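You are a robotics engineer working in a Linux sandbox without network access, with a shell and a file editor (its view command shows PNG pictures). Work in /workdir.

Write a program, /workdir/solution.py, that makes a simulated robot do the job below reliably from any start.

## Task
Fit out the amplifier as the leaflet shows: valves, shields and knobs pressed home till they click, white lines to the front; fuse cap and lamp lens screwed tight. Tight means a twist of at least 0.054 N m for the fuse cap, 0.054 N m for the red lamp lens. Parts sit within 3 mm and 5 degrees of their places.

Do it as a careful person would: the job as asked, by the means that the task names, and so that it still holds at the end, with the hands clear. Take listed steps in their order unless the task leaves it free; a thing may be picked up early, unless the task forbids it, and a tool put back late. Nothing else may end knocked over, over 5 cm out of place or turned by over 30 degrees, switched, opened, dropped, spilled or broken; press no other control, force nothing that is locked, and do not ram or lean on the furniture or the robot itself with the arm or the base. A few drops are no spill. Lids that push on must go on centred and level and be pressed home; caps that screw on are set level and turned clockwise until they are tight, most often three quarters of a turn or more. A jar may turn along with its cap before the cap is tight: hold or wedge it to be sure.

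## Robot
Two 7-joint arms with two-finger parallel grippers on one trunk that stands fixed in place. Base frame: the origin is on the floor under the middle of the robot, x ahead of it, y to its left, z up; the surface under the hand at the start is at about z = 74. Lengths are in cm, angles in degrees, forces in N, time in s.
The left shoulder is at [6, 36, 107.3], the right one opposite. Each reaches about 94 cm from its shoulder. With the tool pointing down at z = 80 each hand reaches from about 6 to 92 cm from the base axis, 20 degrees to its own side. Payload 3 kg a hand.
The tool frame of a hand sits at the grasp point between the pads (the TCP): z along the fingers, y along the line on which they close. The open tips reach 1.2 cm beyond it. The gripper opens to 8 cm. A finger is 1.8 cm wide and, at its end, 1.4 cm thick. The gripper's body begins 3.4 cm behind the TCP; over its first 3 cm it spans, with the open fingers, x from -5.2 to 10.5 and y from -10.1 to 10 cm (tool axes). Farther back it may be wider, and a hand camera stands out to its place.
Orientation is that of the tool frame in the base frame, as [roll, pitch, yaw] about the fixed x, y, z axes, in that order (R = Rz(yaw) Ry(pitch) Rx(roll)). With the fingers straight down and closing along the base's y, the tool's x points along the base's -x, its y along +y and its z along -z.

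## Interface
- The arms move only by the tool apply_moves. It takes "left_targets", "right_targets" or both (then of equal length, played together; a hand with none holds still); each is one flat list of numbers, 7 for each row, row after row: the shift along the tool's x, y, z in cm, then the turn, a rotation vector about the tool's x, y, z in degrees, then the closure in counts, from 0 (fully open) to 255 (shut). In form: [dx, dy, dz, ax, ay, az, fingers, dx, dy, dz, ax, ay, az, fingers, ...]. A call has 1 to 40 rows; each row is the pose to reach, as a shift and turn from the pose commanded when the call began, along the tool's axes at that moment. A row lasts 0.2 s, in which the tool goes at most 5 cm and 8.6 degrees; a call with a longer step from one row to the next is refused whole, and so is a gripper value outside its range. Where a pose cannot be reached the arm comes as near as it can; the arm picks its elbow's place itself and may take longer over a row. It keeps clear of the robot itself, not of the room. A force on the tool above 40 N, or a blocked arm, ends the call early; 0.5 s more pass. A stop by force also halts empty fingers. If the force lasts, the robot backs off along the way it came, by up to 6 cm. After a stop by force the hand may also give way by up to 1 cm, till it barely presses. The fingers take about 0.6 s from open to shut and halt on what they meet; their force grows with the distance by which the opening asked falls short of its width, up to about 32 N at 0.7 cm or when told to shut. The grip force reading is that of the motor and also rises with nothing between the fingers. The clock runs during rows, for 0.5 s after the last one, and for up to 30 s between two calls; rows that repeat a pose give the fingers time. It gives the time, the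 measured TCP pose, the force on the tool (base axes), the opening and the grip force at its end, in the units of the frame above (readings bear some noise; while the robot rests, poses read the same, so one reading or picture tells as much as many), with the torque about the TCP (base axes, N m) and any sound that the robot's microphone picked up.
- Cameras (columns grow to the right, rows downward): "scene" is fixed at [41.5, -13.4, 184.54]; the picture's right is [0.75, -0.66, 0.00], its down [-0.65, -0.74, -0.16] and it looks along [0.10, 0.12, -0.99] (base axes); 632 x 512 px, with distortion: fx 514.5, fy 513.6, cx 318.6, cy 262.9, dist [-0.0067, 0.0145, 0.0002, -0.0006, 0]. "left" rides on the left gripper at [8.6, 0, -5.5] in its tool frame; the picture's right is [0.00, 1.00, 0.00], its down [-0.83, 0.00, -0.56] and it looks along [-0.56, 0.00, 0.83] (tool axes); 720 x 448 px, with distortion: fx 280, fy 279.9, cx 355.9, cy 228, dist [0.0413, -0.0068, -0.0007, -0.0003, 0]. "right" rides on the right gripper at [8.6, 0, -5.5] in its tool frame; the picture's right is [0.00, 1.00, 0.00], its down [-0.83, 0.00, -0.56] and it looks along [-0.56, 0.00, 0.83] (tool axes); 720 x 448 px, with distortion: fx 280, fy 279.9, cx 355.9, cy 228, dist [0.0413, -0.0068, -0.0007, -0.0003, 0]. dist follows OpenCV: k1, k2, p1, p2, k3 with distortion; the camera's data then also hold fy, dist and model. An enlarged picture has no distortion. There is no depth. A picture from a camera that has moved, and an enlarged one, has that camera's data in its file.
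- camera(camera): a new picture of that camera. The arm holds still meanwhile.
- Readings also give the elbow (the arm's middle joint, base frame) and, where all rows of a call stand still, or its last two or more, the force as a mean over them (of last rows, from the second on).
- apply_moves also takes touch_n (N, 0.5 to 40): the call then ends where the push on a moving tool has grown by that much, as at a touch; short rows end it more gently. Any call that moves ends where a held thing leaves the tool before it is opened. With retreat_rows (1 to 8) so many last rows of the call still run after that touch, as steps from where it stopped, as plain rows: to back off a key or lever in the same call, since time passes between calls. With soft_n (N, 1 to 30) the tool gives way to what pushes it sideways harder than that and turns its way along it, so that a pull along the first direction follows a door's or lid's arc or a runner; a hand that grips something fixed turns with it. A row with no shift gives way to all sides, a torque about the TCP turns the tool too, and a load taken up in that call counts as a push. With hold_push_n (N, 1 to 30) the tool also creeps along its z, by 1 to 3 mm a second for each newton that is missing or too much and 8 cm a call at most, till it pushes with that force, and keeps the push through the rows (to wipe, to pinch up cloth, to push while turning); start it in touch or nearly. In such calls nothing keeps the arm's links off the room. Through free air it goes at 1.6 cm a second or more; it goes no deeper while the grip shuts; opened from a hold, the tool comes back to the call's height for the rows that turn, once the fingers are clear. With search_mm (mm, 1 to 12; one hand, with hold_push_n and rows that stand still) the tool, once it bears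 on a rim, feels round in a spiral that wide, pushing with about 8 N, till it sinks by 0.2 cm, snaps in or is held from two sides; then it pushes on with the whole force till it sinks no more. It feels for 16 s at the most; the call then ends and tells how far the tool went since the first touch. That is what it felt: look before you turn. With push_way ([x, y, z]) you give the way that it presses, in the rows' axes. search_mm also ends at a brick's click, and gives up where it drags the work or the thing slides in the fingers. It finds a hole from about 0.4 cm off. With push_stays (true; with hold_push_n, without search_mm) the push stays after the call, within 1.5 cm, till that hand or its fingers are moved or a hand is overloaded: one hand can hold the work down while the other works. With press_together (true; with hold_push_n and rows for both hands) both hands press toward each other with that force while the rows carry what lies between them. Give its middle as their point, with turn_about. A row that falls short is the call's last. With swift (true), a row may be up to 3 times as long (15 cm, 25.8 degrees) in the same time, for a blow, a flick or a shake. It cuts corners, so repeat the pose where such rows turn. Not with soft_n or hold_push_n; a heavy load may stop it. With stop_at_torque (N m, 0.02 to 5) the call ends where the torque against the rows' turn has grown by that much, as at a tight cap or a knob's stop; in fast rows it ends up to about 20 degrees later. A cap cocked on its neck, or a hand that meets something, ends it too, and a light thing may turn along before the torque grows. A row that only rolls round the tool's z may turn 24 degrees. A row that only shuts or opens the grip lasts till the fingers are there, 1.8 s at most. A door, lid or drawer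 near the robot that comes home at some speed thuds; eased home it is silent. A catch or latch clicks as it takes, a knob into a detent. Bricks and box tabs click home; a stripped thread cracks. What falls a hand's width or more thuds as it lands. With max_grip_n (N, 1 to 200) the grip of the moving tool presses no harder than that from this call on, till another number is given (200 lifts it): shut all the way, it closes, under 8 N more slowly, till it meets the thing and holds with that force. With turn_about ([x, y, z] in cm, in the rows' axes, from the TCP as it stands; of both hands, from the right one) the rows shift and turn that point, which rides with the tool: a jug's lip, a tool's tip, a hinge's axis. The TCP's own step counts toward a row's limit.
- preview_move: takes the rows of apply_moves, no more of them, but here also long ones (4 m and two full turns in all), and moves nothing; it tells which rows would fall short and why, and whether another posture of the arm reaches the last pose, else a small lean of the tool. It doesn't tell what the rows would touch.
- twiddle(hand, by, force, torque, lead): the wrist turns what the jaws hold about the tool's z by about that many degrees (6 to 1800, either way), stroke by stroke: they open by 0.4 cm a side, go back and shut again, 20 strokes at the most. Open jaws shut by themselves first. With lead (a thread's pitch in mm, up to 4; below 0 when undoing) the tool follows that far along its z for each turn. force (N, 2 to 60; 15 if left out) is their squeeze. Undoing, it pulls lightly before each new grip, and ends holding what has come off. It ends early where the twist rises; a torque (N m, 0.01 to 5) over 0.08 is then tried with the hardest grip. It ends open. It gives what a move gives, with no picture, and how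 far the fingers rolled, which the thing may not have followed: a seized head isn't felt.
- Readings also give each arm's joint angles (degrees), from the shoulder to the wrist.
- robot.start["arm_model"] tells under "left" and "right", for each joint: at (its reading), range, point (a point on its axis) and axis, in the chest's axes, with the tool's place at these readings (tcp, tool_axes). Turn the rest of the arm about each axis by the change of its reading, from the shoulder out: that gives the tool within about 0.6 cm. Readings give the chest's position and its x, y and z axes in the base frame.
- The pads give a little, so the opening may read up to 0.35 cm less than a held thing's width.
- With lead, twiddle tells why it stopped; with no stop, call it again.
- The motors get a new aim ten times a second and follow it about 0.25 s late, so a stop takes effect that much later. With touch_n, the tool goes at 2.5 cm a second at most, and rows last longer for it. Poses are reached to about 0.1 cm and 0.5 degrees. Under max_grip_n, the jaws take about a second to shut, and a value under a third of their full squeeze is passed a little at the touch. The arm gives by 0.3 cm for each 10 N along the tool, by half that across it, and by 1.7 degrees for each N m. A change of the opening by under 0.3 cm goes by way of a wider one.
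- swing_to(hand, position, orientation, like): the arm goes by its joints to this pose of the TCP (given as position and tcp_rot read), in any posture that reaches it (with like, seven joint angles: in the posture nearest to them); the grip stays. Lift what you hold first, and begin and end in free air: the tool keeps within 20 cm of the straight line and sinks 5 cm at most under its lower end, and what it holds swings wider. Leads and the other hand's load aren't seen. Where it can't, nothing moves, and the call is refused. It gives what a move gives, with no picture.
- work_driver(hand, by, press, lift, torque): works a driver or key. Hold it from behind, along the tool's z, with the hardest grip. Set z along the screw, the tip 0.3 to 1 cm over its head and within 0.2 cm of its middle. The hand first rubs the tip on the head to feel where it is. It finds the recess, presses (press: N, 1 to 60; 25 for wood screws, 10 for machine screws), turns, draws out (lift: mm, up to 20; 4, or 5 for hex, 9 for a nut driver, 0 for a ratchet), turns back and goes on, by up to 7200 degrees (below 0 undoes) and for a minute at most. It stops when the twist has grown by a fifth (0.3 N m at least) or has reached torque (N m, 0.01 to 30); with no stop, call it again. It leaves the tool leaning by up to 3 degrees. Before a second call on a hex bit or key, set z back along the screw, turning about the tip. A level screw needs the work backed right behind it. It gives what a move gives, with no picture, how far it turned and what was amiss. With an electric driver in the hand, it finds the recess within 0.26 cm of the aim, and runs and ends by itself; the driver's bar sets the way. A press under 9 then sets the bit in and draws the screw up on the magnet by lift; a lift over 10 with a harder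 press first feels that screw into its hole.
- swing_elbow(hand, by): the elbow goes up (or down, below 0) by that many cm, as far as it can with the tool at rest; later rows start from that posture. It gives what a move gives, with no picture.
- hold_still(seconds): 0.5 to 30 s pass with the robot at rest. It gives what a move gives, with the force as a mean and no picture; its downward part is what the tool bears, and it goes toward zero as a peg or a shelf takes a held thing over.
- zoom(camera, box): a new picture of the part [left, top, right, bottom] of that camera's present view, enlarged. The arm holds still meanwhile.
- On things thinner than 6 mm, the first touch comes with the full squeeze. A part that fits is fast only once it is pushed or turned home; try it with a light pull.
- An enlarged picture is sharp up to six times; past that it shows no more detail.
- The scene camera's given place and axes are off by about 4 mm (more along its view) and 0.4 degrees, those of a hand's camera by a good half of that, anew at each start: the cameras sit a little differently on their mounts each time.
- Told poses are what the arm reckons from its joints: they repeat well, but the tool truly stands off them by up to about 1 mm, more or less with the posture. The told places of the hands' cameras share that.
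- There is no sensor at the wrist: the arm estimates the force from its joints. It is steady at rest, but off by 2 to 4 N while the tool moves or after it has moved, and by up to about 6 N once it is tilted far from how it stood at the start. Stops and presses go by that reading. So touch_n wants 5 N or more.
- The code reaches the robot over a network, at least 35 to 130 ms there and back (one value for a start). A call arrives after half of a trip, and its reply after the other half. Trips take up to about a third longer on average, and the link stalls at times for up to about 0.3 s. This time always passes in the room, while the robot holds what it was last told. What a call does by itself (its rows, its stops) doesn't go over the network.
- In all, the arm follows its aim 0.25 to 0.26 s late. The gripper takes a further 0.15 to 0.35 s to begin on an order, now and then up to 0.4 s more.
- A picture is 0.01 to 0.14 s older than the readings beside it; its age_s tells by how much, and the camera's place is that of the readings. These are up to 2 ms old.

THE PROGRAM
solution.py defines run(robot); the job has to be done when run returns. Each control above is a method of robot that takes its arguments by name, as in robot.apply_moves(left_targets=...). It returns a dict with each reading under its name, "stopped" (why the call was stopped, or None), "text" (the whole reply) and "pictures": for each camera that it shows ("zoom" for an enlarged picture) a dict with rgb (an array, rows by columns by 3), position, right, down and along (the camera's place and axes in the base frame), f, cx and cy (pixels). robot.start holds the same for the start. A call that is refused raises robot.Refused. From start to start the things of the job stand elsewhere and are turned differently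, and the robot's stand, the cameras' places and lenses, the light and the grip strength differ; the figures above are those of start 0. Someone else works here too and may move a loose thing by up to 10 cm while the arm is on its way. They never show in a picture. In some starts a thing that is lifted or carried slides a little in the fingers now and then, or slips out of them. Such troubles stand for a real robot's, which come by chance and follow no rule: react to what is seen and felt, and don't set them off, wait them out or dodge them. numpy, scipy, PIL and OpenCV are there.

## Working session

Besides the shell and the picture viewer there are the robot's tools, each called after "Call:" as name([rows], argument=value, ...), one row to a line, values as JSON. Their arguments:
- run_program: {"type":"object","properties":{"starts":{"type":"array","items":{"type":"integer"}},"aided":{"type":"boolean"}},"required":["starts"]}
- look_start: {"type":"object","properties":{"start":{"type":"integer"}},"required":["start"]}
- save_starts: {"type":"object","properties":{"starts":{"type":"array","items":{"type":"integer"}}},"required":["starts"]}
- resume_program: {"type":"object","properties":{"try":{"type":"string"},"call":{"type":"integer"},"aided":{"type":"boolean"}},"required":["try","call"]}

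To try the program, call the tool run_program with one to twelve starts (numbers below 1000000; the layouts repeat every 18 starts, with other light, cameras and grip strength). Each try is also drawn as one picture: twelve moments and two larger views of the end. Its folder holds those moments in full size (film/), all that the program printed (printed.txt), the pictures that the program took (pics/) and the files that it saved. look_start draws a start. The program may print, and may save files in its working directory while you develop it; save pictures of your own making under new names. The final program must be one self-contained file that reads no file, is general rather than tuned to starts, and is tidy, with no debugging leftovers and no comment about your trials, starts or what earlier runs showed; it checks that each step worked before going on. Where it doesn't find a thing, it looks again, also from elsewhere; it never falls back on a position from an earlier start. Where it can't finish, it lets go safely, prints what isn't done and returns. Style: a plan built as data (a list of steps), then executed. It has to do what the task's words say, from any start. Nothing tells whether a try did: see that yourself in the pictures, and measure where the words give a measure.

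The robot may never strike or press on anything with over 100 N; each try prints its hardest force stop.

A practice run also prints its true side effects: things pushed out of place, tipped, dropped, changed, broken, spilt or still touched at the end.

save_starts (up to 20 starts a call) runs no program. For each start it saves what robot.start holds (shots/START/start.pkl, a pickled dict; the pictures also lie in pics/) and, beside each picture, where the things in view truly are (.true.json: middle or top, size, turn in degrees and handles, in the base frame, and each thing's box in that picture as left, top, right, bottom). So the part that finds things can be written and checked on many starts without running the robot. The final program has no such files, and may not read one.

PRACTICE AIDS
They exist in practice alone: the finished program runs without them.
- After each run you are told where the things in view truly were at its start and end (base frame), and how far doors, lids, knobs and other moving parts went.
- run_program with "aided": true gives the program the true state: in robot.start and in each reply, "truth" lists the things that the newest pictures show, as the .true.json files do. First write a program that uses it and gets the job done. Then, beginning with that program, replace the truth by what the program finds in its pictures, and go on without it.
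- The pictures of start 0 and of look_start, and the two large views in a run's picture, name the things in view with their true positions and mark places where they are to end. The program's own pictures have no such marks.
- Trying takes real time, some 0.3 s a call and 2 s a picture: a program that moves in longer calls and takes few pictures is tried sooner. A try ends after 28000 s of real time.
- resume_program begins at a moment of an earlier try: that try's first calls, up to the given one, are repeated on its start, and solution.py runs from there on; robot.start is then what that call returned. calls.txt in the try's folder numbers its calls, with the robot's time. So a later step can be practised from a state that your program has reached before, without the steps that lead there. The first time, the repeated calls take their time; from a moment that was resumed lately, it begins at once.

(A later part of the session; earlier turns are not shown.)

```bash
cd /workdir && cat src/30_arm.py src/40_grasp.py
```

```text
# ---------------------------------------------------------------- the arms

UPPER_ARM, FOREARM = 32.65, 39.25
WRIST_BACK, WRIST_ASIDE = 20.7, 8.8
NO_LOAD = np.zeros((0, 3))


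def shell(low, high, pitch, radius):
    """Balls (x, y, z, radius) on the faces of a box."""
    lines = [np.linspace(a, b, math.ceil((b - a) / pitch) + 1) for a, b in zip(low, high)]
    points = np.stack(np.meshgrid(*lines), -1).reshape(-1, 3)
    points = points[(np.isclose(points, low) | np.isclose(points, high)).any(1)]
    return np.c_[points, np.full(len(points), radius)]


# The hand's shape in tool axes: its body, the block behind that, the camera, its stalk and the wrist.
CAMERA_BOX = shell((0, -1.3, -2.3), (2.8, 1.3, 0), 1.0, 0.3)
HAND_BODY = np.vstack([shell((-1.9, -10.1, -5.6), (1.9, 10.1, -3.4), 1.1, 0.3),
                       [(0, y, z, 2.9) for y in np.linspace(-7.6, 7.6, 9) for z in (-7.0, -9.5)],
                       shell((-5.2, -1.6, -8.15), (-2.95, 1.6, -4.45), 1.2, 0.3),
                       np.c_[CAMERA_BOX[:, :3] @ about_y(-34).T + (7.15, 0, -6.45), CAMERA_BOX[:, 3]],
                       np.linspace((2.8, 0, -9.3, 1.1), (8.0, 0, -7.4, 1.1), 6),
                       [(0, 0, z, 5.2) for z in (-13.5, -16.5, -20.0)]])


def hand_balls(gap):
    """The hand with its fingers, but for their very ends, which may go near the floor."""
    finger = shell((-0.9, 0, -3.4), (0.9, 1.45, 0.5), 0.75, 0.1)
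    finger[:, 1] = gap / 2 + finger[:, 1] * np.interp(finger[:, 2], (-2.3, -0.5), (1.76, 1.0))
    return np.vstack([finger, finger * (1, -1, 1, 1), HAND_BODY])


class Arm:
    """One arm with its gripper and its camera."""

    def __init__(self, robot, side, readings):
        self.robot, self.side, self.readings = robot, side, readings
        self.sign = 1.0 if side == "left" else -1.0
        self.shoulder = np.array([6.0, 36.0 * self.sign, 107.3])
        self.parking = Pose(np.array([40.0, 31.0 * self.sign, 104.0]))
        self.posture = self.read("joint angles")
        self.amp = None         # the amplifier's frame as this arm finds it
        self.labels = []
        self.opening = FULL_GAP
        self.clicked = False
        self.aim = Pose(np.zeros(3))
        self.resync()
        picture = readings["pictures"][side]
        self.mount = np.r_[self.pose.from_base(picture["position"]) - CAMERA, 0, 0, 0]
        self.whole = View(picture, self.pose, self.gap, self.mount)

    def read(self, name):
        return np.array(self.readings[f"{self.side}_{name}"], float)

    def note(self, reply):
        """Keep a reply's readings, and whether a part was heard to click home or to come off."""
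        self.readings.update(reply)
        for sound in re.findall(r"\b(snap|pop)\b", reply["text"]):
            self.clicked = sound == "snap"

    @property
    def pose(self):
        roll, pitch, yaw = self.read("tcp_rot")
        yaw = self.aim.yaw + wrap(yaw + 180 - self.aim.yaw)
        return Pose(self.read("position"), yaw, pitch, wrap(roll + 180))

    @property
    def gap(self):
        return float(self.read("finger_gap"))

    @property
    def force(self):
        return self.read("ft_force")

    def wrist(self, pose):
        """The middle of the wrist at a pose, and the way from the tool's axis to it."""
        along = pose.axes[:, 2]
        behind = pose.point - WRIST_BACK * along
        back = self.shoulder - behind
        aside = unit(back - (back @ along) * along)
        return behind + WRIST_ASIDE * aside, aside

    def wind(self, pose):
        """The same pose with the yaw by which the wrist gets there."""
        middle = bearing(self.wrist(pose)[0] - self.shoulder) - 45.0 * self.sign
        return replace(pose, yaw=middle + wrap(pose.yaw - middle))

    def slack(self, pose):
        """How much farther the arm could stretch at a pose; negative if it can't get there."""
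        wrist, aside = self.wrist(pose)
        rough = pose.yaw - bearing(wrist - self.shoulder)
        wound = self.sign * (rough + wrap(bearing(aside @ pose.axes) - rough))
        reach = wrist - self.shoulder
        span = float(np.linalg.norm(reach))
        crook = math.acos(np.clip((span ** 2 + FOREARM ** 2 - UPPER_ARM ** 2) / (2 * span * FOREARM), -1, 1))
        forearm_slant = math.acos(-reach[2] / span) - crook
        hand_slant = math.atan2(pose.axes[:, 2] @ unit(reach * (1, 1, 0)), -pose.axes[2, 2])
        other_hand = min(math.dist(point[:2], self.parking.point[:2] * (1, -1))
                         for point in (pose.point, wrist - WRIST_ASIDE * aside))
        return min(UPPER_ARM + FOREARM - span, span - 26.0, other_hand - 22.0, (148 - abs(wound + 45)) / 2,
                   math.degrees(forearm_slant - hand_slant) / 2 + 2.5)

    @property
    def contorted(self):
        joints = self.read("joint angles")
        return abs(joints[2]) > 40 or abs(joints[4]) > 100

    def straighten(self):
        """Bring the parked arm back to its first posture."""
        try:
            self.note(self.robot.swing_to(hand=self.side, position=self.parking.point.tolist(),
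                                          orientation=[180.0, 0.0, 180.0], like=self.posture.tolist()))
        except self.robot.Refused as refusal:
            print(f"The {self.side} arm keeps its posture: {refusal}")
        self.resync()

    def room_at(self, poses, gap, solids, load=NO_LOAD):
        """For each pose, the least room about the hand, its load (points in tool axes) and the forearm."""
        hand, centres = np.vstack([hand_balls(gap), np.c_[load, np.zeros(len(load))]]), []
        for pose in poses:
            wrist, aside = self.wrist(pose)
            across = 7.0 * np.cross(aside, pose.axes[:, 2])
            forearm = [wrist + far * unit(self.shoulder - wrist) + side * across
                       for far in (0, 9) for side in (-1, 0, 1)]
            centres.append(np.vstack([pose.to_base(hand[:, :3]), forearm]))
        return clearance(np.array(centres), np.r_[hand[:, 3], [6.0] * 6], solids)

    def ease(self, poses, gap, solids):
        """For each pose, how easily the arm takes it: up to 1, below 0 not at all."""
        marks = np.array([min(self.slack(pose) - 1.2, 5.0) / 5.0 for pose in poses])
        reached = np.flatnonzero(marks > 0)
        if len(reached):
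            room = self.room_at([poses[i] for i in reached], gap, solids)
            marks[reached] = np.minimum(marks[reached], (room - 0.1) / 0.7)
        return marks

    def send(self, poses, **options):
        """Play poses, one a row, and note where the hand is told to be afterwards."""
        closure = 255.0 * (1 - self.opening / FULL_GAP)
        rows = []
        for pose in poses:
            turn = Rotation.from_matrix(self.aim.axes.T @ pose.axes).as_rotvec(degrees=True)
            rows += [*((pose.point - self.aim.point) @ self.aim.axes), *turn, closure]
        try:
            reply = self.robot.apply_moves(**{f"{self.side}_targets": [float(v) for v in rows]}, **options)
        except self.robot.Refused as refusal:
            raise Trouble(f"the {self.side} arm refused a move ({refusal})") from refusal
        self.note(reply)
        self.aim = poses[-1]
        if "out of reach" in reply["text"]:
            reply["stopped"] = reply["stopped"] or "out of reach"
        if reply["stopped"]:
            self.resync()
        return reply

    def resync(self):
        self.aim = self.pose

    def glide(self, *goals, pace=3.0, **options):
        """Go through poses in straight lines, easing into and out of each."""
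        poses, start = [], self.aim
        for goal in goals:
            turn = math.hypot(goal.yaw - start.yaw, goal.lean - start.lean, goal.roll - start.roll)
            length = np.linalg.norm(goal.point - start.point)
            count = max(1, math.ceil(1.5 * max(length / pace, turn / 7.5)))
            shares = np.arange(1, count + 1) / count
            poses += [start.toward(goal, s * s * (3 - 2 * s)) for s in shares]
            start = goal
        for first in range(0, len(poses), 40):
            reply = self.send(poses[first:first + 40], **options)
            if reply["stopped"]:
                break
        return reply

    def move(self, *goals, pace=3.0):
        """Glide through free air, and make sure that the hand got there."""
        stopped = self.glide(*goals, pace=pace)["stopped"]
        self.resync()
        if stopped or np.linalg.norm(self.aim.point - goals[-1].point) > 1.5:
            raise Trouble(f"the {self.side} hand was held up ({stopped})")

    def settle(self, goal, within=0.03):
        """Correct the hand's pose till it reads as the goal."""
        for _ in range(4):
            self.rest()
            self.resync()
            turn = Rotation.from_matrix(self.aim.axes.T @ goal.axes).magnitude()
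            if np.abs(goal.point - self.aim.point).max() < within and math.degrees(turn) < 0.3:
                return
            self.glide(goal)

    def route(self, goal, gap, solids, load=NO_LOAD):
        """Corners of a free way to a pose: up, across (drawn in or upright, if need be) and down."""
        def drawn(pose, inward, upright):
            if np.linalg.norm(self.wrist(pose)[0] - self.shoulder) > 55:
                pose = pose.shifted(inward * unit((self.shoulder - pose.point) * (1, 1, 0)))
            return replace(pose, lean=0.0) if upright else pose

        start, ways = self.aim, []
        for upright, height, inward in product((False, True), (10, 14, 18, 22, 27, 32), (0, 7, 15)):
            level = max(TABLE + height, min(start.point[2], goal.point[2]))
            up, over = (pose.raised(max(level - pose.point[2], 0.0)) for pose in (start, goal))
            corners = [up, drawn(up, inward, upright), drawn(over, inward, upright), over]
            poses = [a.toward(b, share) for a, b, count in zip(corners, corners[1:], (9, 48, 9))
                     for share in np.linspace(0, 1, count)]
            if self.room_at(poses, gap, solids, load).min() >= AMPLE_ROOM:
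                ways.append((min(map(self.slack, poses)), corners + [goal]))
                if ways[-1][0] > 0.3:
                    break
        slack, corners = best_of(ways)
        if corners is None or slack < -4.0:
            raise Trouble(f"the {self.side} hand has no free way")
        return corners

    def set_fingers(self, opening, squeeze=FULL_SQUEEZE):
        self.opening = float(np.clip(opening, 0.0, FULL_GAP))
        return self.send([self.aim], max_grip_n=squeeze)

    def narrow(self, opening):
        """Close the fingers slowly to an opening."""
        while self.opening > opening + 0.01:
            self.set_fingers(opening if self.opening < opening + 0.8 else self.opening - 0.45)

    def holds(self, kind):
        """Whether the fingers are shut on such a part, across it or from end to end."""
        across = 1.2 * kind.radius < self.gap < 2 * kind.radius + 0.45
        return self.opening == 0 and (across or abs(self.gap - kind.height) < 0.6)

    def ease_off(self):
        """Take all but a light push off what the hand bears on."""
        self.send([self.aim.raised(max(self.pose.point[2] - self.aim.point[2] - 0.12, 0.0))])

    def rest(self, seconds=0.5):
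        self.note(self.robot.hold_still(seconds=seconds))

    def feel_twist(self, count=12):
        """Several readings, as each is noisy, of the twist about the fingers."""
        twists = []
        for _ in range(count):
            self.rest()
            twists.append(-self.read("ft_torque") @ self.pose.axes[:, 2])
        return np.array(twists)

    def look(self):
        picture = self.robot.camera(camera=self.side)["pictures"][self.side]
        self.whole = View(picture, self.pose, self.gap, self.mount)
        return self.whole

    def look_at(self, point, radius):
        """An enlarged picture of a ball about a point."""
        whole = self.whole
        point = whole.hand.to_base(self.pose.from_base(point))
        depth = max((point - whole.eye) @ whole.axes[:, 2], 1.0)
        half = whole.size * np.clip(radius * whole.focal[0] / depth / whole.size[1], 1 / 12, 1 / 2.4)
        middle = np.clip(whole.project(point), half, whole.size - half)
        box = [int(v) for v in (*(middle - half), *(middle + half))]
        picture = self.robot.zoom(camera=self.side, box=box)["pictures"]["zoom"]
        return View(picture, self.pose, self.gap, self.mount)


# ---------------------------------------------------------------- choosing grasps

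YAW_STEP = 5.0
YAWS = np.arange(-180.0, 180.0, YAW_STEP)
LEANS = np.arange(-45.0, 46.0, 5.0)
TIPPING_LEANS = np.arange(-60.0, 61.0, 5.0)
FINGER_PLAY = 0.9


def tip_depth(lean):
    """How far the fingertips reach below the grasp point."""
    return 1.2 * math.cos(math.radians(lean)) + 0.9 * abs(math.sin(math.radians(lean)))


def grasp(arm, part, yaw, lean):
    """The pose that holds an upright part; the yaw counts from the part's turn."""
    return arm.wind(Pose(part.foot + UP * (part.kind.tips + tip_depth(lean)), part.turn + yaw, lean))


def open_gap(kind):
    return 2 * kind.radius + FINGER_PLAY


def clear_height(pose, part):
    """How far the hand rises from a grasp to be clear of the part."""
    return part.shape()[:, 2].max() + 1.7 + tip_depth(pose.lean) - pose.point[2]


def grasp_ease(arm, part, solids):
    """For each yaw and lean, how easily the arm holds an upright part."""
    poses = [grasp(arm, part, yaw, lean) for yaw, lean in product(YAWS, LEANS)]
    return arm.ease(poses, open_gap(part.kind), solids).reshape(len(YAWS), len(LEANS))


def merit(first, second, lean):
    """How good a grasp is that has these eases at its two ends; 0 if it can't be."""
    least = np.minimum(first, second)
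    worth = 1 + np.sqrt(np.maximum(least, 0)) + 0.15 * (first + second) - 0.011 * np.abs(lean)
    return np.where(least > 0, worth, 0.0)


def easiest(marks):
    """For each lean, the index of the easiest yaw; of equals, the one that faces the front."""
    return np.argmax(marks - 0.0004 * np.abs(YAWS)[:, None], 0)


def sweeps(marks):
    """For each yaw and lean, how far the hand can turn clockwise from there with room to spare."""
    free = marks > 0.25
    going, sweep = free.copy(), np.zeros(marks.shape)
    for step in range(1, 25):
        going &= np.roll(free, step, 0)
        sweep += YAW_STEP * going
    return sweep


@dataclass
class Carry:
    """One grasp of a part: the arm's poses at its two ends, and the part as it is to be left."""
    arm: Arm
    part: Part
    pick: Pose
    place: Pose
    goal: Part
    opening: float
    merit: float
    sweep: float = 0.0      # how far the hand can turn the part clockwise at its goal


def best_carry(carries):
    return best_of((carry.merit, carry) for carry in carries if carry and carry.merit > 0)[1]


def plain_carry(arm, part, goal, room, turning=False):
    """The best way to bring an upright part to a goal."""
    kind, solids = part.kind, room.solids(part)
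    here, there = grasp_ease(arm, part, solids), grasp_ease(arm, goal, solids)
    sweep = sweeps(there)
    if turning:
        there = np.minimum(there, (sweep - 25) / 40)
    first, second = [easiest(merit(here, there, LEANS))] * 2 if kind.keyed else (easiest(here), easiest(there))
    columns = np.arange(len(LEANS))
    merits = merit(here[first, columns], there[second, columns], LEANS)
    j = np.argmax(merits)
    return Carry(arm, part, grasp(arm, part, YAWS[first[j]], LEANS[j]), grasp(arm, goal, YAWS[second[j]], LEANS[j]),
                 goal, open_gap(kind), merits[j], sweep[second[j], j])


def fouls(pose, part):
    """Whether the hand's body would touch the part that its fingers hold."""
    near, kind = part.from_base(pose.to_base(HAND_BODY[:, :3])), part.kind
    return np.any((np.hypot(near[:, 0], near[:, 1]) < kind.radius + 0.6)
                  & (np.abs(near[:, 2] - kind.height / 2) < kind.height / 2 + 0.6))


def awkward_carry(arm, part, room, opening, endwise=False):
    """A way to lift a part out of an awkward place; a wide open finger may rake it into the hand."""
    kind, solids, dice = part.kind, room.solids(part), np.random.default_rng(0)
    play = max((opening - (kind.height if endwise else 2 * kind.radius) - (1.5 if part.lying else 0.7)) / 2, 0.0)
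    low, high = (0.1, max(kind.radius - 0.3, 0.1)) if part.lying else (kind.tips, kind.tips + 0.55)

    def poses(yaw, lean, roll, aside, ahead, higher):
        """The pose in which the fingers come down, and that in which they then hold the part."""
        yaw, lean, tips = 180 * yaw, 45 * lean, low + abs(higher) * (high - low)
        roll *= min(math.degrees((tips + 0.2 * part.upright - 0.1) / (opening / 2 + 1.45)), 14 if part.lying else 5)
        if part.lying:
            square = 90 * endwise + 180 * (yaw > 0)
            yaw = square + (abs(yaw) - 90) / 90 * min(2 + 10 * play, 20)
            under = part.to_base(UP * kind.height * (0.5 + 0.2 * ahead * (not endwise))) - UP * kind.radius
        else:
            square = yaw
            under = part.middle - UP * kind.height / 2 + 0.35 * ahead * heading(part.turn + yaw)
        held = Pose(under + UP * (tips + tip_depth(lean)), part.turn + square, lean)
        point = held.point + play * aside * heading(part.turn + yaw + 90)
        return arm.wind(Pose(point, part.turn + yaw, lean, roll)), held

    tries = dice.uniform(-1, 1, (4000, 6))
    for spread in 0.8 ** np.arange(14):
        picks = [poses(*values)[0] for values in tries]
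        marks = np.minimum(arm.room_at(picks, opening, solids),
                           [-9.0 if part.lying and fouls(pick, part) else 0.7 * arm.slack(pick) - 0.2 for pick in picks])
        order = np.argsort(np.abs(tries) @ (0, 0.1, 0.05, 0.05, 0.05, 0.05) - np.minimum(marks, 0.6))
        mark, best = marks[order[0]], tries[order[:25]]
        if mark < -2.0:
            break
        jitter = dice.normal(size=(300, 6)) * (0.06, 0.13, 0.6, 0.3, 0.6, 0.3) * spread
        tries = np.clip(np.vstack([best, np.repeat(best, 12, 0) + jitter]), -1, 1)
    return Carry(arm, part, *poses(*best[0]), replace(part), opening, mark)


def redirected(carry, goal, room, turns):
    """A carry with the same hold on its part, ending at a goal turned by the easiest of some angles."""
    arm = carry.arm
    hold, yaw = carry.goal.from_base(carry.place.point), carry.place.yaw - carry.goal.turn
    lean = carry.place.lean + math.cos(math.radians(yaw)) * (goal.tilt - carry.goal.tilt)
    ends = [goal.moved(0, turn) for turn in turns]
    poses = [arm.wind(Pose(end.to_base(hold), end.turn + yaw, lean)) for end in ends]
    marks = arm.ease(poses, carry.opening, room.solids(carry.part))
    i = np.argmax(marks - 0.0004 * np.abs([pose.yaw for pose in poses]))
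    worth = merit(min(carry.merit, 1.0), marks[i], max(abs(lean), abs(carry.pick.lean)))
    return replace(carry, place=poses[i], goal=ends[i], merit=float(worth))


def tipping_carry(arm, part, goal, room):
    """The best way to take a fallen part across its upper end and tip it to a goal by leaning the hand."""
    kind, solids, carries = part.kind, room.solids(part), []
    upper = kind.tips + tip_depth(45.0)
    for side, lean in product((1, -1), TIPPING_LEANS):
        hold = UP * (upper if part.lying else kind.height - upper)
        last_lean = lean + side * (goal.tilt - part.tilt)
        for end, end_lean in ((part, lean), (goal, last_lean)):
            lowest = end.shape()[:, 2].min() + 0.1 + tip_depth(end_lean)
            hold = end.from_base(np.maximum(end.to_base(hold), (-np.inf, -np.inf, lowest)))
        if abs(last_lean) <= TIPPING_LEANS[-1]:
            starts = [part.moved(0, turn) for turn in ([0] if part.lying else YAWS[::6])]
            picks = [arm.wind(Pose(start.to_base(hold), start.turn + 90 - 90 * side, lean)) for start in starts]
            mark, (pick, start) = best_of(zip(arm.ease(picks, open_gap(kind), solids), zip(picks, starts)))
            if mark > 0 and not fouls(pick, start):
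                carries.append(redirected(Carry(arm, part, pick, pick, start, open_gap(kind), mark), goal, room, YAWS[::3]))
    return best_carry(carries)


def free_spots(room, part):
    """Places on the table, well apart and the roomiest first, at which a part can be set down."""
    points = room.amp.at(-8, -9, 0).to_base(grid(14, 33, 1.0)).reshape(-1, 3)
    space = np.min([solid.distance(points) - 0.8 * min(solid.frame.origin[2] - TABLE, 6.0)
                    for solid in room.solids(part)], 0)
    spots = []
    while len(spots) < 7 and space.max() > 1.5:
        spots.append(points[space.argmax()])
        space[np.linalg.norm(points - spots[-1], axis=1) < 10] = 0
    return spots


def resting_places(room, part, tilts, turns=(0,)):
    """The part at some tilts and turns on the free spots."""
    goals = [Part(part.kind, spot, room.amp.yaw).moved(0, turn, tilt).resting(spot[2])
             for spot, tilt, turn in product(free_spots(room, part), tilts, turns)]
    return [goal for goal in goals if not goal.lying
            or min(solid.distance(goal.middle - UP * goal.kind.radius) for solid in room.solids(part)) > goal.kind.height / 2 + 1]
```

```bash
cd /workdir && cat src/50_job.py src/55_job.py
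```

```text
# ---------------------------------------------------------------- moving and looking about

# Hand poses (x, y, height above the table, yaw, lean) from which the whole table is seen.
LOOKOUTS = {"right": ((44, -18, 32, 0, -30), (58, -25, 32, 0, -20), (78, -30, 32, 0, -10),
                      (80, -18, 32, 90, -10), (62, -5, 30, 0, -20)),
            "left": ((44, 18, 32, 0, -30), (55, 35, 36, 0, -15), (76, 26, 32, 0, -10),
                     (80, 20, 32, -90, -10), (64, 5, 30, 0, -20))}
# Yaws (of the right hand), leans and distances from which the sockets are seen closely.
SOCKET_GAZES = ((0, -25, 22), (-50, -10, 20), (0, 15, 17), (0, -5, 15), (60, -10, 20), (120, -5, 19), (170, 0, 18))
# Shifts of the lookouts, for looking again from elsewhere.
LOOKOUT_SHIFTS = ((0, 0, 0), (-3, 4, -3), (-2, -5, 3))


def gaze(point, yaw, lean, distance):
    """The hand pose from which the camera sees a point, clear of the fingers."""
    axes = Pose(point, yaw, lean).axes
    return Pose(point - axes @ (CAMERA + distance * about_y(-25) @ UP), yaw, lean)


class Workplace:
    """The two arms, what they know of the room, and how they move and look about in it."""

    def __init__(self, robot):
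        readings = dict(robot.start)
        self.arms = [Arm(robot, side, readings) for side in ("right", "left")]
        self.room = Room()
        self.held = None
        self.first_views = {}
        self.first_parts = []

    def travel(self, arm, pose, opening=None):
        """Bring one hand to a pose, with the other one out of its way; the fingers move up in the air."""
        for other in self.arms:
            if other is not arm:
                self.park(other)
        if self.held:
            load = self.held.place.from_base(self.held.goal.shape(0.3)[::3])
            arm.move(*arm.route(pose, arm.gap, self.room.solids(self.held.part), load))
            return
        if arm.contorted:
            self.park(arm)
        opening = opening or arm.opening
        corners = arm.route(pose, max(opening, arm.gap), self.room.solids())
        if opening > arm.opening:
            arm.move(corners.pop(0))
        arm.opening = opening
        arm.move(*corners)

    def park(self, arm):
        if np.linalg.norm(arm.aim.point - arm.parking.point) > 2.0:
            arm.move(*arm.route(arm.parking, arm.gap, self.room.solids()))
            if abs(arm.read("joint angles")[2]) > 15 or arm.contorted:
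                arm.straighten()

    def look_from(self, arm, pose):
        self.travel(arm, pose, FULL_GAP)
        arm.rest()
        return arm.look()

    def look_about(self, arm, shift):
        """Wide views of the arm's side of the table."""
        views = []
        for x, y, height, yaw, lean in LOOKOUTS[arm.side]:
            poses = [Pose(np.array([x + ahead, y, TABLE + height]) + shift, yaw, lean)
                     for ahead in sorted(range(-12, 13), key=abs)]
            views.append(self.look_from(arm, max(poses, key=lambda pose: min(arm.slack(pose), 0.6))))
        return views

    def vantages(self, arm, point, leans, without=None):
        """Poses all round from which an arm's camera sees a point; those in front of it come first."""
        poses, solids = [], self.room.solids(without)
        screens = [solid for solid in solids if solid.distance(point) > 0]
        for lean, yaw in product(leans, sorted(range(-180, 180, 20), key=abs)):
            for distance in (20.0, 26.0):
                pose = arm.wind(gaze(point, yaw, lean, distance))
                ray = np.linspace(point, pose.to_base(CAMERA), 30)[2:]
                if (arm.slack(pose) > 1.0 and arm.room_at([pose], FULL_GAP, solids)[0] >= AMPLE_ROOM
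                        and min(solid.distance(ray).min() for solid in screens) > 0):
                    poses.append(pose)
                    break
        return poses

    def gauge(self, arm, shift):
        """Let an arm find the amplifier and the seat of its own camera; gives its wide views."""
        room, wide, close = self.room, self.look_about(arm, shift), []
        amp = spot_amplifier(wide[-1], (68, 0))
        if amp is None:
            raise Trouble("the amplifier is not seen")
        room.amp = amp
        room.leaflet = room.leaflet or spot_leaflet(wide, amp)
        for yaw, lean, distance in SOCKET_GAZES:
            pose = gaze(amp.to_base([-2.0, 3.0 * arm.sign, DECK]), -arm.sign * yaw, lean, distance)
            pose = pose.raised(max(TABLE + 15.0 - pose.point[2], 0.0))
            if arm.slack(pose) > 1.0:
                close.append(self.look_from(arm, pose))
        arm.amp, arm.mount = calibrate(close, wide, amp, arm.mount)
        room.amp, arm.labels = arm.amp, label_marks(close[0], arm.amp)
        self.first_views[arm] = wide + close[:1]
        return wide

    def survey(self, wanted):
        """Find everything on the table; what is missed is looked for again from elsewhere."""
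        for shift in LOOKOUT_SHIFTS:
            try:
                self.room = room = Room()
                views = [view for arm in self.arms for view in self.gauge(arm, shift)]
                room.leaflet, room.wall = spot_leaflet(views, room.amp), spot_wall(views[-5:], room.amp)
                room.rack = locate_rack(views[-4:])
                if room.rack is None or room.leaflet is None:
                    raise Trouble("the rack or the leaflet is not seen")
                room.parts = racked_parts(room.rack)
                room.clutter = spot_clutter(views, room.solids())
                for kind in LOOSE_KINDS:
                    for _, foot in spot_parts(views, kind, room.solids())[:wanted.count(kind)]:
                        turn = line_turn(views, foot + UP * kind.height)[0] if kind.keyed else 0.0
                        room.parts.append(Part(kind, foot, turn))
                self.first_parts = [replace(part) for part in room.parts]
                return
            except Trouble as trouble:
                print(f"Looking again: {trouble}.")
        raise Trouble("the things of the job were not found")

    def look_again(self):
        """Take the first views anew, and note it if the amplifier or the rack has been moved."""
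        room, views = self.room, []
        for arm, first in self.first_views.items():
            views += [self.look_from(arm, view.hand) for view in first]
            amp = refit_amplifier(views[-1], arm.amp, arm.labels)
            if amp and amp.differs(arm.amp, 0.12):
                arm.amp = amp
        rack = locate_rack(views[-5:-1])
        room.shift_bases(self.arms[-1].amp, rack if rack and rack.differs(room.rack, 0.5) else room.rack)
        return views

    def suspects(self, kind, views, shift):
        """Poses at which a part that has strayed may be, with how much speaks for each, best first."""
        room = self.room
        explained = [part.shape(0.4) for some, others in ((self.first_parts, room.parts), (room.parts, self.first_parts))
                     for part in some if not part.among(others, 0.4)]
        places = spot_changes(chain(*self.first_views.values()), views, kind, room, explained)
        if kind in LOOSE_KINDS:
            if any(shift):
                views = views + [view for arm in reversed(self.arms) for view in self.look_about(arm, shift)]
            places += spot_parts(views, kind, room.solids())
        tried = []
        for score, point in sorted(places, key=lambda pair: -pair[0]):
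            if all(math.dist(point[:2], other[:2]) > 1.5 for other in tried):
                tried.append(point)
                yield min(score, 1.0), Part(kind, point).resting(room.floor(point))

    def examine(self, guess):
        """Look at a guessed part from several sides; gives a score and the part that is seen there."""
        room, kind, leans = self.room, guess.kind, (10, 0, 25, -15, -25)
        point = guess.moved(0, 0, 90 - guess.tilt).resting(max(guess.shape()[:, 2].min(), room.floor(guess.middle))).middle
        arm, poses = max(((arm, self.vantages(arm, point, leans)) for arm in self.arms), key=lambda pair: len(pair[1]))
        chosen = []
        for pose in poses:
            if all(math.dist(pose.to_base(CAMERA), other.to_base(CAMERA)) > 13 for other in chosen):
                chosen.append(pose)
        views = []
        room.clutter.append(guess.solid)
        try:
            for pose in sorted(chosen[:4], key=lambda pose: pose.yaw):
                self.travel(arm, pose, FULL_GAP)
                arm.rest()
                views.append(arm.look_at(point, 0.6 * kind.height + 2.5))
        finally:
            room.clutter.pop()
        score, part = find_part(views, guess, room) if views else (0.0, None)
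        if part is None:
            return 0.0, None
        if kind is FUSE and part.tilt > 150:
            part = part.reversed()
        if abs(part.shape()[:, 2].min() - room.floor(part.middle)) < 0.5:
            part = part.resting(room.floor(part.middle))
        if part.upright:
            part.turn = line_turn(views, part.top)[0] if kind is KNOB else guess.turn
        return score, part

    def search(self, suspects):
        """Examine the likeliest suspects, and note the part that is found."""
        found = []
        for suspicion, guess in islice(suspects, 10):
            score, part = self.examine(guess)
            found.append((score + 0.3 * suspicion, part))
            if found[-1][0] > 0.97:
                break
        score, part = best_of(found)
        if score < 0.75:
            raise Trouble("the part is not found again")
        self.room.parts.append(part)

    def sight_part(self, arm, part):
        """Make sure of an upright part's place as the hand above it sees it."""
        kind = part.kind
        if kind in LOOSE_KINDS and part.foot[2] < TABLE + 0.5:
            frame = fit_part(arm.look_at(part.top, 3.5), kind, part.foot)
            if frame is None:
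                raise Trouble("it is not where it was seen")
            part.foot, part.turn = frame.origin, part.turn + wrap(frame.yaw - part.turn) * kind.keyed
        elif kind not in LOOSE_KINDS:
            score, seen = match([arm.look_at(part.middle, kind.height / 2 + 1.0)], part, self.room, 0.8)
            if score < 0.45:
                raise Trouble("it is not where it was seen")
            if score > 0.75 and math.dist(seen.foot, part.foot) > 0.35:
                part.take_pose(seen)

    def sight_turn(self, arm, part):
        """The turn of the white line of a part in its place; None if the line is on its far side."""
        point = part.top if part.kind is KNOB else part.foot + UP * 3.0
        poses = self.vantages(arm, point, (-5, -15) if part.kind is KNOB else (25, 15, 5), part)
        if not poses:
            raise Trouble("its white line can't be looked at")
        self.travel(arm, min(poses, key=lambda pose: max(abs(wrap(pose.yaw)), 20)), FULL_GAP)
        arm.rest()
        view = arm.look_at(point, 3.0)
        if part.kind is not KNOB:
            return strip_turn(view, part)
        frame = fit_part(view, KNOB, part.foot, 0.5)
        if frame is None:
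            raise Trouble("it is not seen in its place")
        return frame.yaw


# ---------------------------------------------------------------- carrying parts

MOST_CARRIES = 16


class Job(Workplace):
    """The handling that all steps share."""

    def onward(self, step, part):
        """The best carry that brings a part to its place or nearer to upright, or None."""
        room = self.room
        if part.upright:
            turning = step.fasten is screw_tight
            return best_carry(plain_carry(arm, part, step.goal(arm), room, turning) for arm in self.arms)
        if part.lying and part.kind not in LOOSE_KINDS:
            level = abs(part.tilt - 91) < 6
            return best_carry(tipping_carry(arm, part, step.goal(arm), room) for arm in self.arms if level)
        goals = resting_places(room, part, (0, 15) if part.lying else (90, 105))[:6]
        return best_carry(tipping_carry(arm, part, goal, room) for goal, arm in product(goals, self.arms))

    def asides(self, part, handy):
        """Carries that move a part, as it stands or lies, to a free spot that passes a test."""
        room, kind = self.room, part.kind
        ways = [partial(plain_carry, goal=replace(part)) if part.upright else partial(awkward_carry, opening=open_gap(kind))]
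        if part.lying or kind in LOOSE_KINDS:
            ways.append(partial(awkward_carry, opening=FULL_GAP))
        if part.lying and kind.height + 1.5 < FULL_GAP:
            ways.append(partial(awkward_carry, opening=kind.height + 1.5, endwise=True))
        lifts = []
        for way in ways:
            lifts += [way(arm, part, room=room) for arm in self.arms]
            if max(lift.merit for lift in lifts) > 0.3:
                break
        goals = resting_places(room, part, [90], YAWS[::9]) if part.lying else resting_places(room, part, [part.tilt])
        for lift, goal in product(sorted(lifts, key=lambda lift: -lift.merit), goals):
            if lift.merit > 0:
                carry = redirected(lift, goal, room, [0] if part.lying else YAWS)
                if carry.merit > 0 and handy(carry.goal):
                    yield carry

    def options(self, step, parts):
        """Carries toward a step: straight on, else by way of a free spot, else clearing the way."""
        def handy(goal):
            carry = self.onward(step, goal)
            return carry and carry.merit > 1.0

        yield best_carry(self.onward(step, part) for part in parts)
        for part in parts:
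            yield from self.asides(part, handy)
        point = parts[0].middle
        near = [other for other in self.room.loose() if other is not parts[0] and other.solid.distance(point) < 11]
        for other in sorted(near, key=lambda other: other.solid.distance(point + 6 * UP)):
            yield from self.asides(other, lambda goal: math.dist(goal.middle, point) > 15)

    def choose(self, step):
        """The next carry toward a step; a part that lies loose on the amplifier goes first."""
        parts = [part for part in self.room.loose() if part.kind is step.kind]
        if not parts:
            raise Trouble("none is seen")
        parts = [part for part in parts if self.room.floor(part.middle) > TABLE + DECK - 1] or parts
        carry = next(filter(None, self.options(step, parts)), None)
        if carry is None:
            raise Trouble("none can be reached")
        return carry

    def take_hold(self, carry, pose):
        """Bring the open fingers to a pose about a part and close them on it."""
        arm, kind = carry.arm, carry.part.kind
        if arm.glide(pose, pace=0.6, touch_n=12.0)["stopped"]:
            raise Trouble("the hand met something on its way down")
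        arm.settle(pose)
        arm.narrow(open_gap(kind))
        arm.set_fingers(0.0, kind.squeeze)
        self.held = replace(carry, pick=pose)
        if not arm.holds(kind):
            raise Trouble("the fingers did not close on it")

    def fetch(self, carry):
        """Take a part and lift it off."""
        arm, part, pick = carry.arm, carry.part, carry.pick
        above = clear_height(pick, part)
        if part.upright:
            poses = [replace(pick, lean=pick.lean - 5 * k).raised(above + k)
                     for k in range(max(round(pick.lean / 5), 0), -1, -1)]
            self.travel(arm, max(poses, key=lambda pose: min(arm.slack(pose), 0.6)), carry.opening)
            arm.rest()
            before = replace(part)
            self.sight_part(arm, part)
            pick = pick.turned(before.foot, part.turn - before.turn).shifted(part.foot - before.foot)
        else:
            self.travel(arm, pick.raised(above), carry.opening)
        arm.move(pick.raised(above), pick.raised(above - 1.2))
        arm.clicked = False
        self.take_hold(carry, pick)
        arm.move(pick.raised(3.0), pace=0.8)
        if not arm.holds(part.kind):
            raise Trouble("it slipped out of the fingers")

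    def release(self):
        """Let go of the held part at its goal and rise clear of it."""
        carry, arm, self.held = self.held, self.held.arm, None
        carry.part.take_pose(carry.goal)
        arm.set_fingers(max(open_gap(carry.part.kind), (arm.gap + 0.7) * (arm.opening == 0)))
        arm.resync()
        arm.move(arm.aim.raised(clear_height(carry.place, carry.goal)), pace=1.2)

    def free_hands(self):
        """Put back what is still held, or else lower it on to what lies below; then rise."""
        carry = self.held
        if carry and carry.arm.holds(carry.part.kind):
            self.held = replace(carry, place=carry.pick, goal=replace(carry.part))
            with suppress(Trouble):
                set_down(self, self.held)
        self.held = None
        for arm in self.arms:
            arm.resync()
            if arm.opening == 0 and arm.gap > 0.3:
                arm.glide(arm.aim.raised(TABLE + 1.6 - arm.aim.point[2]), pace=0.5, touch_n=7.0)
                arm.set_fingers(arm.gap + FINGER_PLAY)
            if arm.aim.point[2] < TABLE + 19:
                arm.glide(arm.aim.raised(min(TABLE + 20 - arm.aim.point[2], 10.0)), pace=1.2)

    def recover(self, step, carry, shift):
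        """Get the hands free after a mishap, and find out where things are now."""
        arrived = carry and math.dist(carry.arm.pose.point, carry.place.point) < 8
        self.free_hands()
        views = self.look_again()
        if carry:
            kind, hints = carry.part.kind, [replace(carry.goal, fitted=False)] * arrived + [carry.part]
        else:
            kind, hints = step.kind, [part for part in self.room.loose() if part.kind is step.kind][:1]
        self.room.parts = [part for part in self.room.parts if part not in hints]
        self.search(chain(((0.5, hint) for hint in hints), self.suspects(kind, views, shift)))

    def advance(self, step, carry):
        """Make one carry; tells whether that has done the step."""
        part, fallen = carry.part, not carry.part.upright
        self.fetch(carry)
        if carry.goal.fitted:
            step.fasten(self, carry)
            part.fitted = True
        else:
            set_down(self, carry)
            if fallen:
                self.room.parts.remove(part)
                self.search([(0.5, part.moved(0, 0, 90 * round(part.tilt / 90) - part.tilt))])
        return part.fitted

    def carry_out(self, step):
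        """Do one step of the plan, in as many carries as it takes, and again if it fails."""
        shifts = list(2 * LOOKOUT_SHIFTS)
        for _ in range(MOST_CARRIES):
            carry = None
            try:
                carry = self.choose(step)
                if self.advance(step, carry):
                    return
            except Trouble as trouble:
                print(f"Trouble with the {step.kind.name}: {trouble}.")
                if not shifts:
                    break
                with suppress(Trouble):
                    self.recover(step, carry, shifts.pop(0))
        raise Trouble(f"the {step.kind.name} could not be fitted")

    def stand_back(self):
        with suppress(Trouble):
            self.free_hands()
            for arm in self.arms:
                self.park(arm)
```

```bash
cd /workdir && cat src/60_fit.py src/90_plan.py; cat dev/d1.py
```

```text
# ---------------------------------------------------------------- ways of fitting a part

# Shifts, along the pads and across them, at which a part is tried in its place.
NEAR_PROBES = ((0.16, 0), (-0.16, 0), (0, 0.14), (0, -0.14), (0.16, 0.14), (-0.16, -0.14), (0.16, -0.14), (-0.16, 0.14))
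FAR_PROBES = tuple((side * far, 0) for far in (0.33, 0.5, 0.7, 0.9) for side in (1, -1))
TURN_TOLERANCE = 3.0
THREAD_TURNS, THREAD_LENGTH = 3.0, 0.4
SCREW_SQUEEZE = 22.0
TIGHT_TWIST = 0.054


def hover(job, carry):
    """Bring the held part to just above the mouth of its place."""
    kind = carry.part.kind
    pose = carry.place.raised(kind.mouth - kind.home + 0.6)
    job.travel(carry.arm, pose.raised(0.8))
    carry.arm.move(pose, pace=0.5)
    carry.arm.settle(pose)


def push_down(arm, seat, force, firm_below=0.0, beyond=0.6):
    """Go down toward a pose in short steps till the part bears or is past its click; gives the height left."""
    arm.rest()
    idle, clicked, since_click = arm.force[2], arm.clicked, 0
    if arm.aim.point[2] > seat.point[2] + 2.5:
        arm.glide(arm.aim.raised(seat.point[2] + 1.8 - arm.aim.point[2]), pace=0.4, touch_n=8.0)
    for _ in range(50):
        height = arm.pose.point[2] - seat.point[2]
        since_click += arm.clicked > clicked
        if (height < -beyond or since_click > 2
                or arm.force[2] - idle > (force if height < firm_below else min(force, 9.0))
                or arm.send([arm.aim.raised(-0.15)])["stopped"]):
            break
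    return arm.pose.point[2] - seat.point[2]


def feel_in(job, carry, beyond=0.6):
    """Lower the held part into its place; where it meets a rim, feel about for the opening."""
    arm, kind = carry.arm, carry.part.kind
    hover(job, carry)
    seat, lowest = carry.place, math.inf
    for _ in range(30):
        height = push_down(arm, seat, kind.push, kind.entered - kind.home, beyond)
        if not arm.holds(kind):
            raise Trouble("it slipped out of the fingers")
        if arm.clicked or height < kind.entered - kind.home:
            arm.ease_off()
            return
        if height < lowest - 0.45:
            shifts = NEAR_PROBES + FAR_PROBES * bool(kind.home + height > kind.mouth - 0.4)
            probes, lowest = [seat.shifted(about_z(seat.yaw) @ (*shift, 0)) for shift in shifts], height
        if not probes:
            break
        clear, seat = max(height, lowest) + 0.25, probes.pop(0)
        arm.glide(arm.aim.raised(seat.point[2] + clear - arm.aim.point[2]), seat.raised(clear))
    raise Trouble("it does not go into its place")


def widest_stroke(job, carry):
    """The grasp from which the hand best turns a part clockwise in its place, and how far it can."""
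    sweep = sweeps(grasp_ease(carry.arm, carry.goal, job.room.solids(carry.part)))
    i, j = np.unravel_index(np.argmax(np.maximum(sweep - 20, sweep / 10) / (10 + np.abs(LEANS))), sweep.shape)
    if not sweep[i, j]:
        return carry.place, YAW_STEP
    return grasp(carry.arm, carry.goal, YAWS[i], LEANS[j]), sweep[i, j]


def set_down(job, carry):
    job.travel(carry.arm, carry.place.raised(1.3))
    carry.arm.move(carry.place.raised(0.6), pace=0.5)
    if not carry.arm.holds(carry.part.kind):
        raise Trouble("it slipped out of the fingers")
    push_down(carry.arm, carry.place, 4.5)
    job.release()


def reseat(job, carry, angle, share):
    """Take a part anew in its place, ease it up, turn it by an angle and press it down."""
    arm, kind, axis = carry.arm, carry.part.kind, carry.goal.foot
    start, sweep = widest_stroke(job, carry)
    strokes = max(math.ceil(abs(angle) / sweep), 1)
    angle /= strokes
    start = start.turned(axis, -max(angle, 0.0) - share * (sweep - abs(angle)))
    job.travel(arm, start.raised(clear_height(start, carry.goal)), open_gap(kind))
    for _ in range(strokes):
        job.take_hold(carry, start)
        arm.glide(start.raised(0.7), start.turned(axis, angle).raised(0.7), pace=0.5)
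        push_down(arm, start, kind.push, firm_below=1.0, beyond=1.0)
        arm.ease_off()
        arm.set_fingers(open_gap(kind))
    job.release()


def press_home(job, carry):
    """Press a part in till it has clicked and its white line, if it has one, faces the front."""
    arm, kind = carry.arm, carry.part.kind
    feel_in(job, carry)
    job.release()
    for share in (0.5, 0.15, 0.85, 0.5, 0.0, 1.0, 0.5, None):
        turn = job.sight_turn(arm, carry.part) if kind.keyed else carry.goal.turn
        missing = 115.0 if turn is None else wrap(carry.goal.turn - turn)
        if arm.clicked and abs(missing) < TURN_TOLERANCE:
            return
        if share is not None:
            reseat(job, carry, missing, share)
    raise Trouble("it does not click home with its line to the front")


def drop_in(job, carry):
    """Lower a part into its holder, let it drop home and feel that it stands there."""
    feel_in(job, carry, beyond=-0.1)
    job.release()
    pose, _ = widest_stroke(job, carry)
    job.travel(carry.arm, pose.raised(clear_height(pose, carry.goal)))
    job.take_hold(carry, pose)
    job.release()


def screw_tight(job, carry):
    """Set a part on its thread and turn it, stroke by stroke, till the fingers slip on it with a twist."""
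    arm, kind, axis = carry.arm, carry.part.kind, carry.goal.foot
    feel_in(job, carry)
    arm.glide(arm.aim.turned(axis, -carry.sweep))
    job.release()
    start, sweep = widest_stroke(job, carry)
    above, twists = start.raised(clear_height(start, carry.goal)), []
    job.travel(arm, above)
    for turns in np.arange(carry.sweep, 720 * THREAD_TURNS, sweep) / 360:
        pose = start.raised(THREAD_LENGTH * max(1 - turns / THREAD_TURNS, 0.0))
        arm.move(pose, pace=0.8)
        arm.set_fingers(0.0, SCREW_SQUEEZE)
        if not arm.holds(kind):
            raise Trouble("it came off its thread")
        arm.glide(pose.turned(axis, -sweep).raised(-0.05))
        borne = arm.feel_twist() if turns > THREAD_TURNS + 0.6 else None
        arm.set_fingers(open_gap(kind))
        if borne is not None:
            twists += list(borne - arm.feel_twist())
            if np.mean(twists) - np.std(twists) / math.sqrt(len(twists)) > TIGHT_TWIST:
                arm.move(above, pace=1.2)
                return
    raise Trouble("it does not come tight")


# ---------------------------------------------------------------- the plan

@dataclass(frozen=True)
class Step:
    """A kind of part, its place on the amplifier and the way it is fitted there."""
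    kind: Kind
    x: float
    y: float
    fasten: object

    def goal(self, arm):
        return Part(self.kind, arm.amp.to_base([self.x, self.y, self.kind.home]), arm.amp.yaw, fitted=True)


PLAN = [
    *(Step(PREAMP, VALVE_ROW, y, press_home) for y in PREAMP_SOCKETS),
    *(Step(SHIELD, VALVE_ROW, y, press_home) for y in PREAMP_SOCKETS),
    *(Step(POWER, VALVE_ROW, y, press_home) for y in OCTAL_SOCKETS[:2]),
    Step(RECTIFIER, VALVE_ROW, OCTAL_SOCKETS[2], press_home),
    Step(FUSE, FRONT_ROW, FUSE_HOLDER, drop_in),
    Step(CAP, FRONT_ROW, FUSE_HOLDER, screw_tight),
    Step(LENS, FRONT_ROW, PILOT_LAMP, screw_tight),
    *(Step(KNOB, FRONT_ROW, y, press_home) for y in SHAFTS),
]


def run(robot):
    job, to_do = Job(robot), list(PLAN)
    try:
        job.survey([step.kind for step in to_do])
        for step in PLAN:
            job.carry_out(step)
            to_do.remove(step)
    except Trouble as trouble:
        print(f"Stopped: {trouble}.")
    job.stand_back()
    print("Not done: " + ", ".join(step.kind.name for step in to_do) if to_do else "All parts are fitted.")

# ---- dev hooks: log to log.txt, snaps to out.pkl
import pickle,traceback,time
np.set_printoptions(precision=2,suppress=True,linewidth=200)
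TN={PREAMP:'small preamp valve',SHIELD:'valve shield',POWER:'black power valve',RECTIFIER:'red rectifier valve',FUSE:'fuse',CAP:'fuse cap',LENS:'red lamp lens',KNOB:'cream knob'}
LOG=open('log.txt','w'); OUT=[]; NC=[0]; LIMIT=[2000]
def log(*a): print(NC[0],*a,file=LOG,flush=True)
def extra(r): return [l for l in r['text'].split('\n') if not l.startswith(('left_','right_','chest','clock','left joints','right joints','stops so far')) and 'mean' not in l and l]
class Spy:
    def __init__(s,r): s.r=r; s.start=r.start; s.Refused=r.Refused; s.last=None; s.tag=''
    def __getattr__(s,n):
        def f(**k):
            if NC[0]>LIMIT[0]: raise SystemError('watchdog')
            r=getattr(s.r,n)(**k); NC[0]+=1; s.last=r
            if n not in('camera','zoom') and extra(r): log('   !',extra(r))
            return r
        return f
def keep(a,v,p):
    OUT.append((a.robot.tag+' %d'%NC[0],dict(jpg=cv2.imencode('.jpg',np.asarray(p['rgb']),[cv2.IMWRITE_JPEG_QUALITY,96,cv2.IMWRITE_JPEG_SAMPLING_FACTOR,cv2.IMWRITE_JPEG_SAMPLING_FACTOR_444])[1],f=v.focal[0],fy=v.focal[1],cx=v.centre[0],cy=v.centre[1],dist=v.dist,tcp=v.hand.point,R=v.hand.axes,gap=v.gap,mount=a.mount,side=a.side,truth=a.robot.last.get('truth'),amp=a.amp and (a.amp.origin,a.amp.yaw)))); return v
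_l,_la=Arm.look,Arm.look_at
Arm.look=lambda a:keep(a,_l(a),a.robot.last['pictures'][a.side])
Arm.look_at=lambda a,*k:keep(a,_la(a,*k),a.robot.last['pictures']['zoom'])
def true(a,kind,near,tag):
    a.robot.tag=tag+' '+kind.name[:5]; a.look_at(a.pose.point-UP*(1+2*(kind.tips>3)) if tag!='after' else near,4.5)
    a.robot.tag=''
    if 'truth' not in a.robot.last: return
    T=[t for t in a.robot.last['truth'] if t['name']==TN[kind] and np.hypot(*(np.array(t['centre'])-near)[:2])<3]
    if not T: T=[t for t in a.robot.camera(camera='scene')['truth'] if t['name']==TN[kind] and np.hypot(*(np.array(t['centre'])-near)[:2])<3]
    for t in T[:1]: log('  T',tag,'inhand',Frame(a.pose.point,a.pose.yaw).from_base(t['centre']),'dyaw %.0f'%wrap(t['yaw']+90-a.pose.yaw),'tilt',t['tilt'],'| vs',(t['centre']-near)[:2],'foot %.1f'%(t['foot_top_z'][0]-74),'turn %.0f'%wrap(t['yaw']+90))
_f=Job.fetch
def fetch(j,c):
    log('FETCH',c.part.kind.name,c.arm.side,'m%.1f'%c.merit,c.part.foot,'turn %.0f'%c.part.turn,'yaw %.0f>%.0f lean %.0f roll %.0f open %.1f'%(c.pick.yaw,c.place.yaw,c.pick.lean,c.pick.roll,c.opening),'->',c.goal.origin,'t=%.0f'%c.arm.readings['clock'])
    c.arm.robot.tag='pre '+c.part.kind.name[:5]; _f(j,c); log('  gap',c.arm.gap,c.arm.read('grip_force'),c.arm.read('joint angles').round())
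Job.fetch=fetch
_h=hover
def hover(j,c):
    _h(j,c); log('  joints',c.arm.read('joint angles').round()); true(c.arm,c.part.kind,c.goal.origin,'hover')
_p=push_down
def push_down(a,seat,force,*k,**kw):
    s=a.send; o=[]; f0=a.force
    def send(p,**k):
        r=s(p,**k); f=a.force-f0
        if np.abs(f).max()>3.5 or extra(r): o.append('%.2f[%.0f %.0f %.0f]%s'%(a.pose.point[2]-seat.point[2],*f,'*'*bool(extra(r))))
        return r
    a.send=send
    try: r=_p(a,seat,force,*k,**kw)
    finally: del a.send
    log('  push',a.clicked,*o,'end %.2f'%(a.pose.point[2]-seat.point[2])); return r
_r=Job.release
def release(j):
    c=j.held; _r(j); c.arm.robot.tag='line '+c.part.kind.name[:5]
Job.release=release
_st=Arm.straighten
def straighten(a):
    q=a.read('joint angles'); t=a.readings['clock']; _st(a); log('  STRAIGHT',a.side,q.round(),a.read('joint angles').round(),'%.0fs'%(a.readings['clock']-t))
Arm.straighten=straighten
_s=Job.survey
def survey(j,w):
    _s(j,w)
    for a in j.arms: log(a.side,a.amp,a.mount)
    log(j.room.rack,j.room.leaflet)
Job.survey=survey
_lp=Job.list_parts
def list_parts(j,*a):
    _lp(j,*a); log('PARTS',*['%s%s/%.0f'%(p.kind.name[-3:],p.foot[:2].round(1),p.turn) for p in j.room.parts if p.kind in LOOSE_KINDS and not p.fitted])
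Job.list_parts=list_parts
_print=print
def print(*a,**k):
    _print(*a,**k)
    if not k: log('PRINT',*a)
_run=run
def run(robot):
    try: _run(Spy(robot))
    except Exception as e: log(traceback.format_exc()); _print('CRASH',repr(e))
    finally: pickle.dump(OUT,open('out.pkl','wb'))
```

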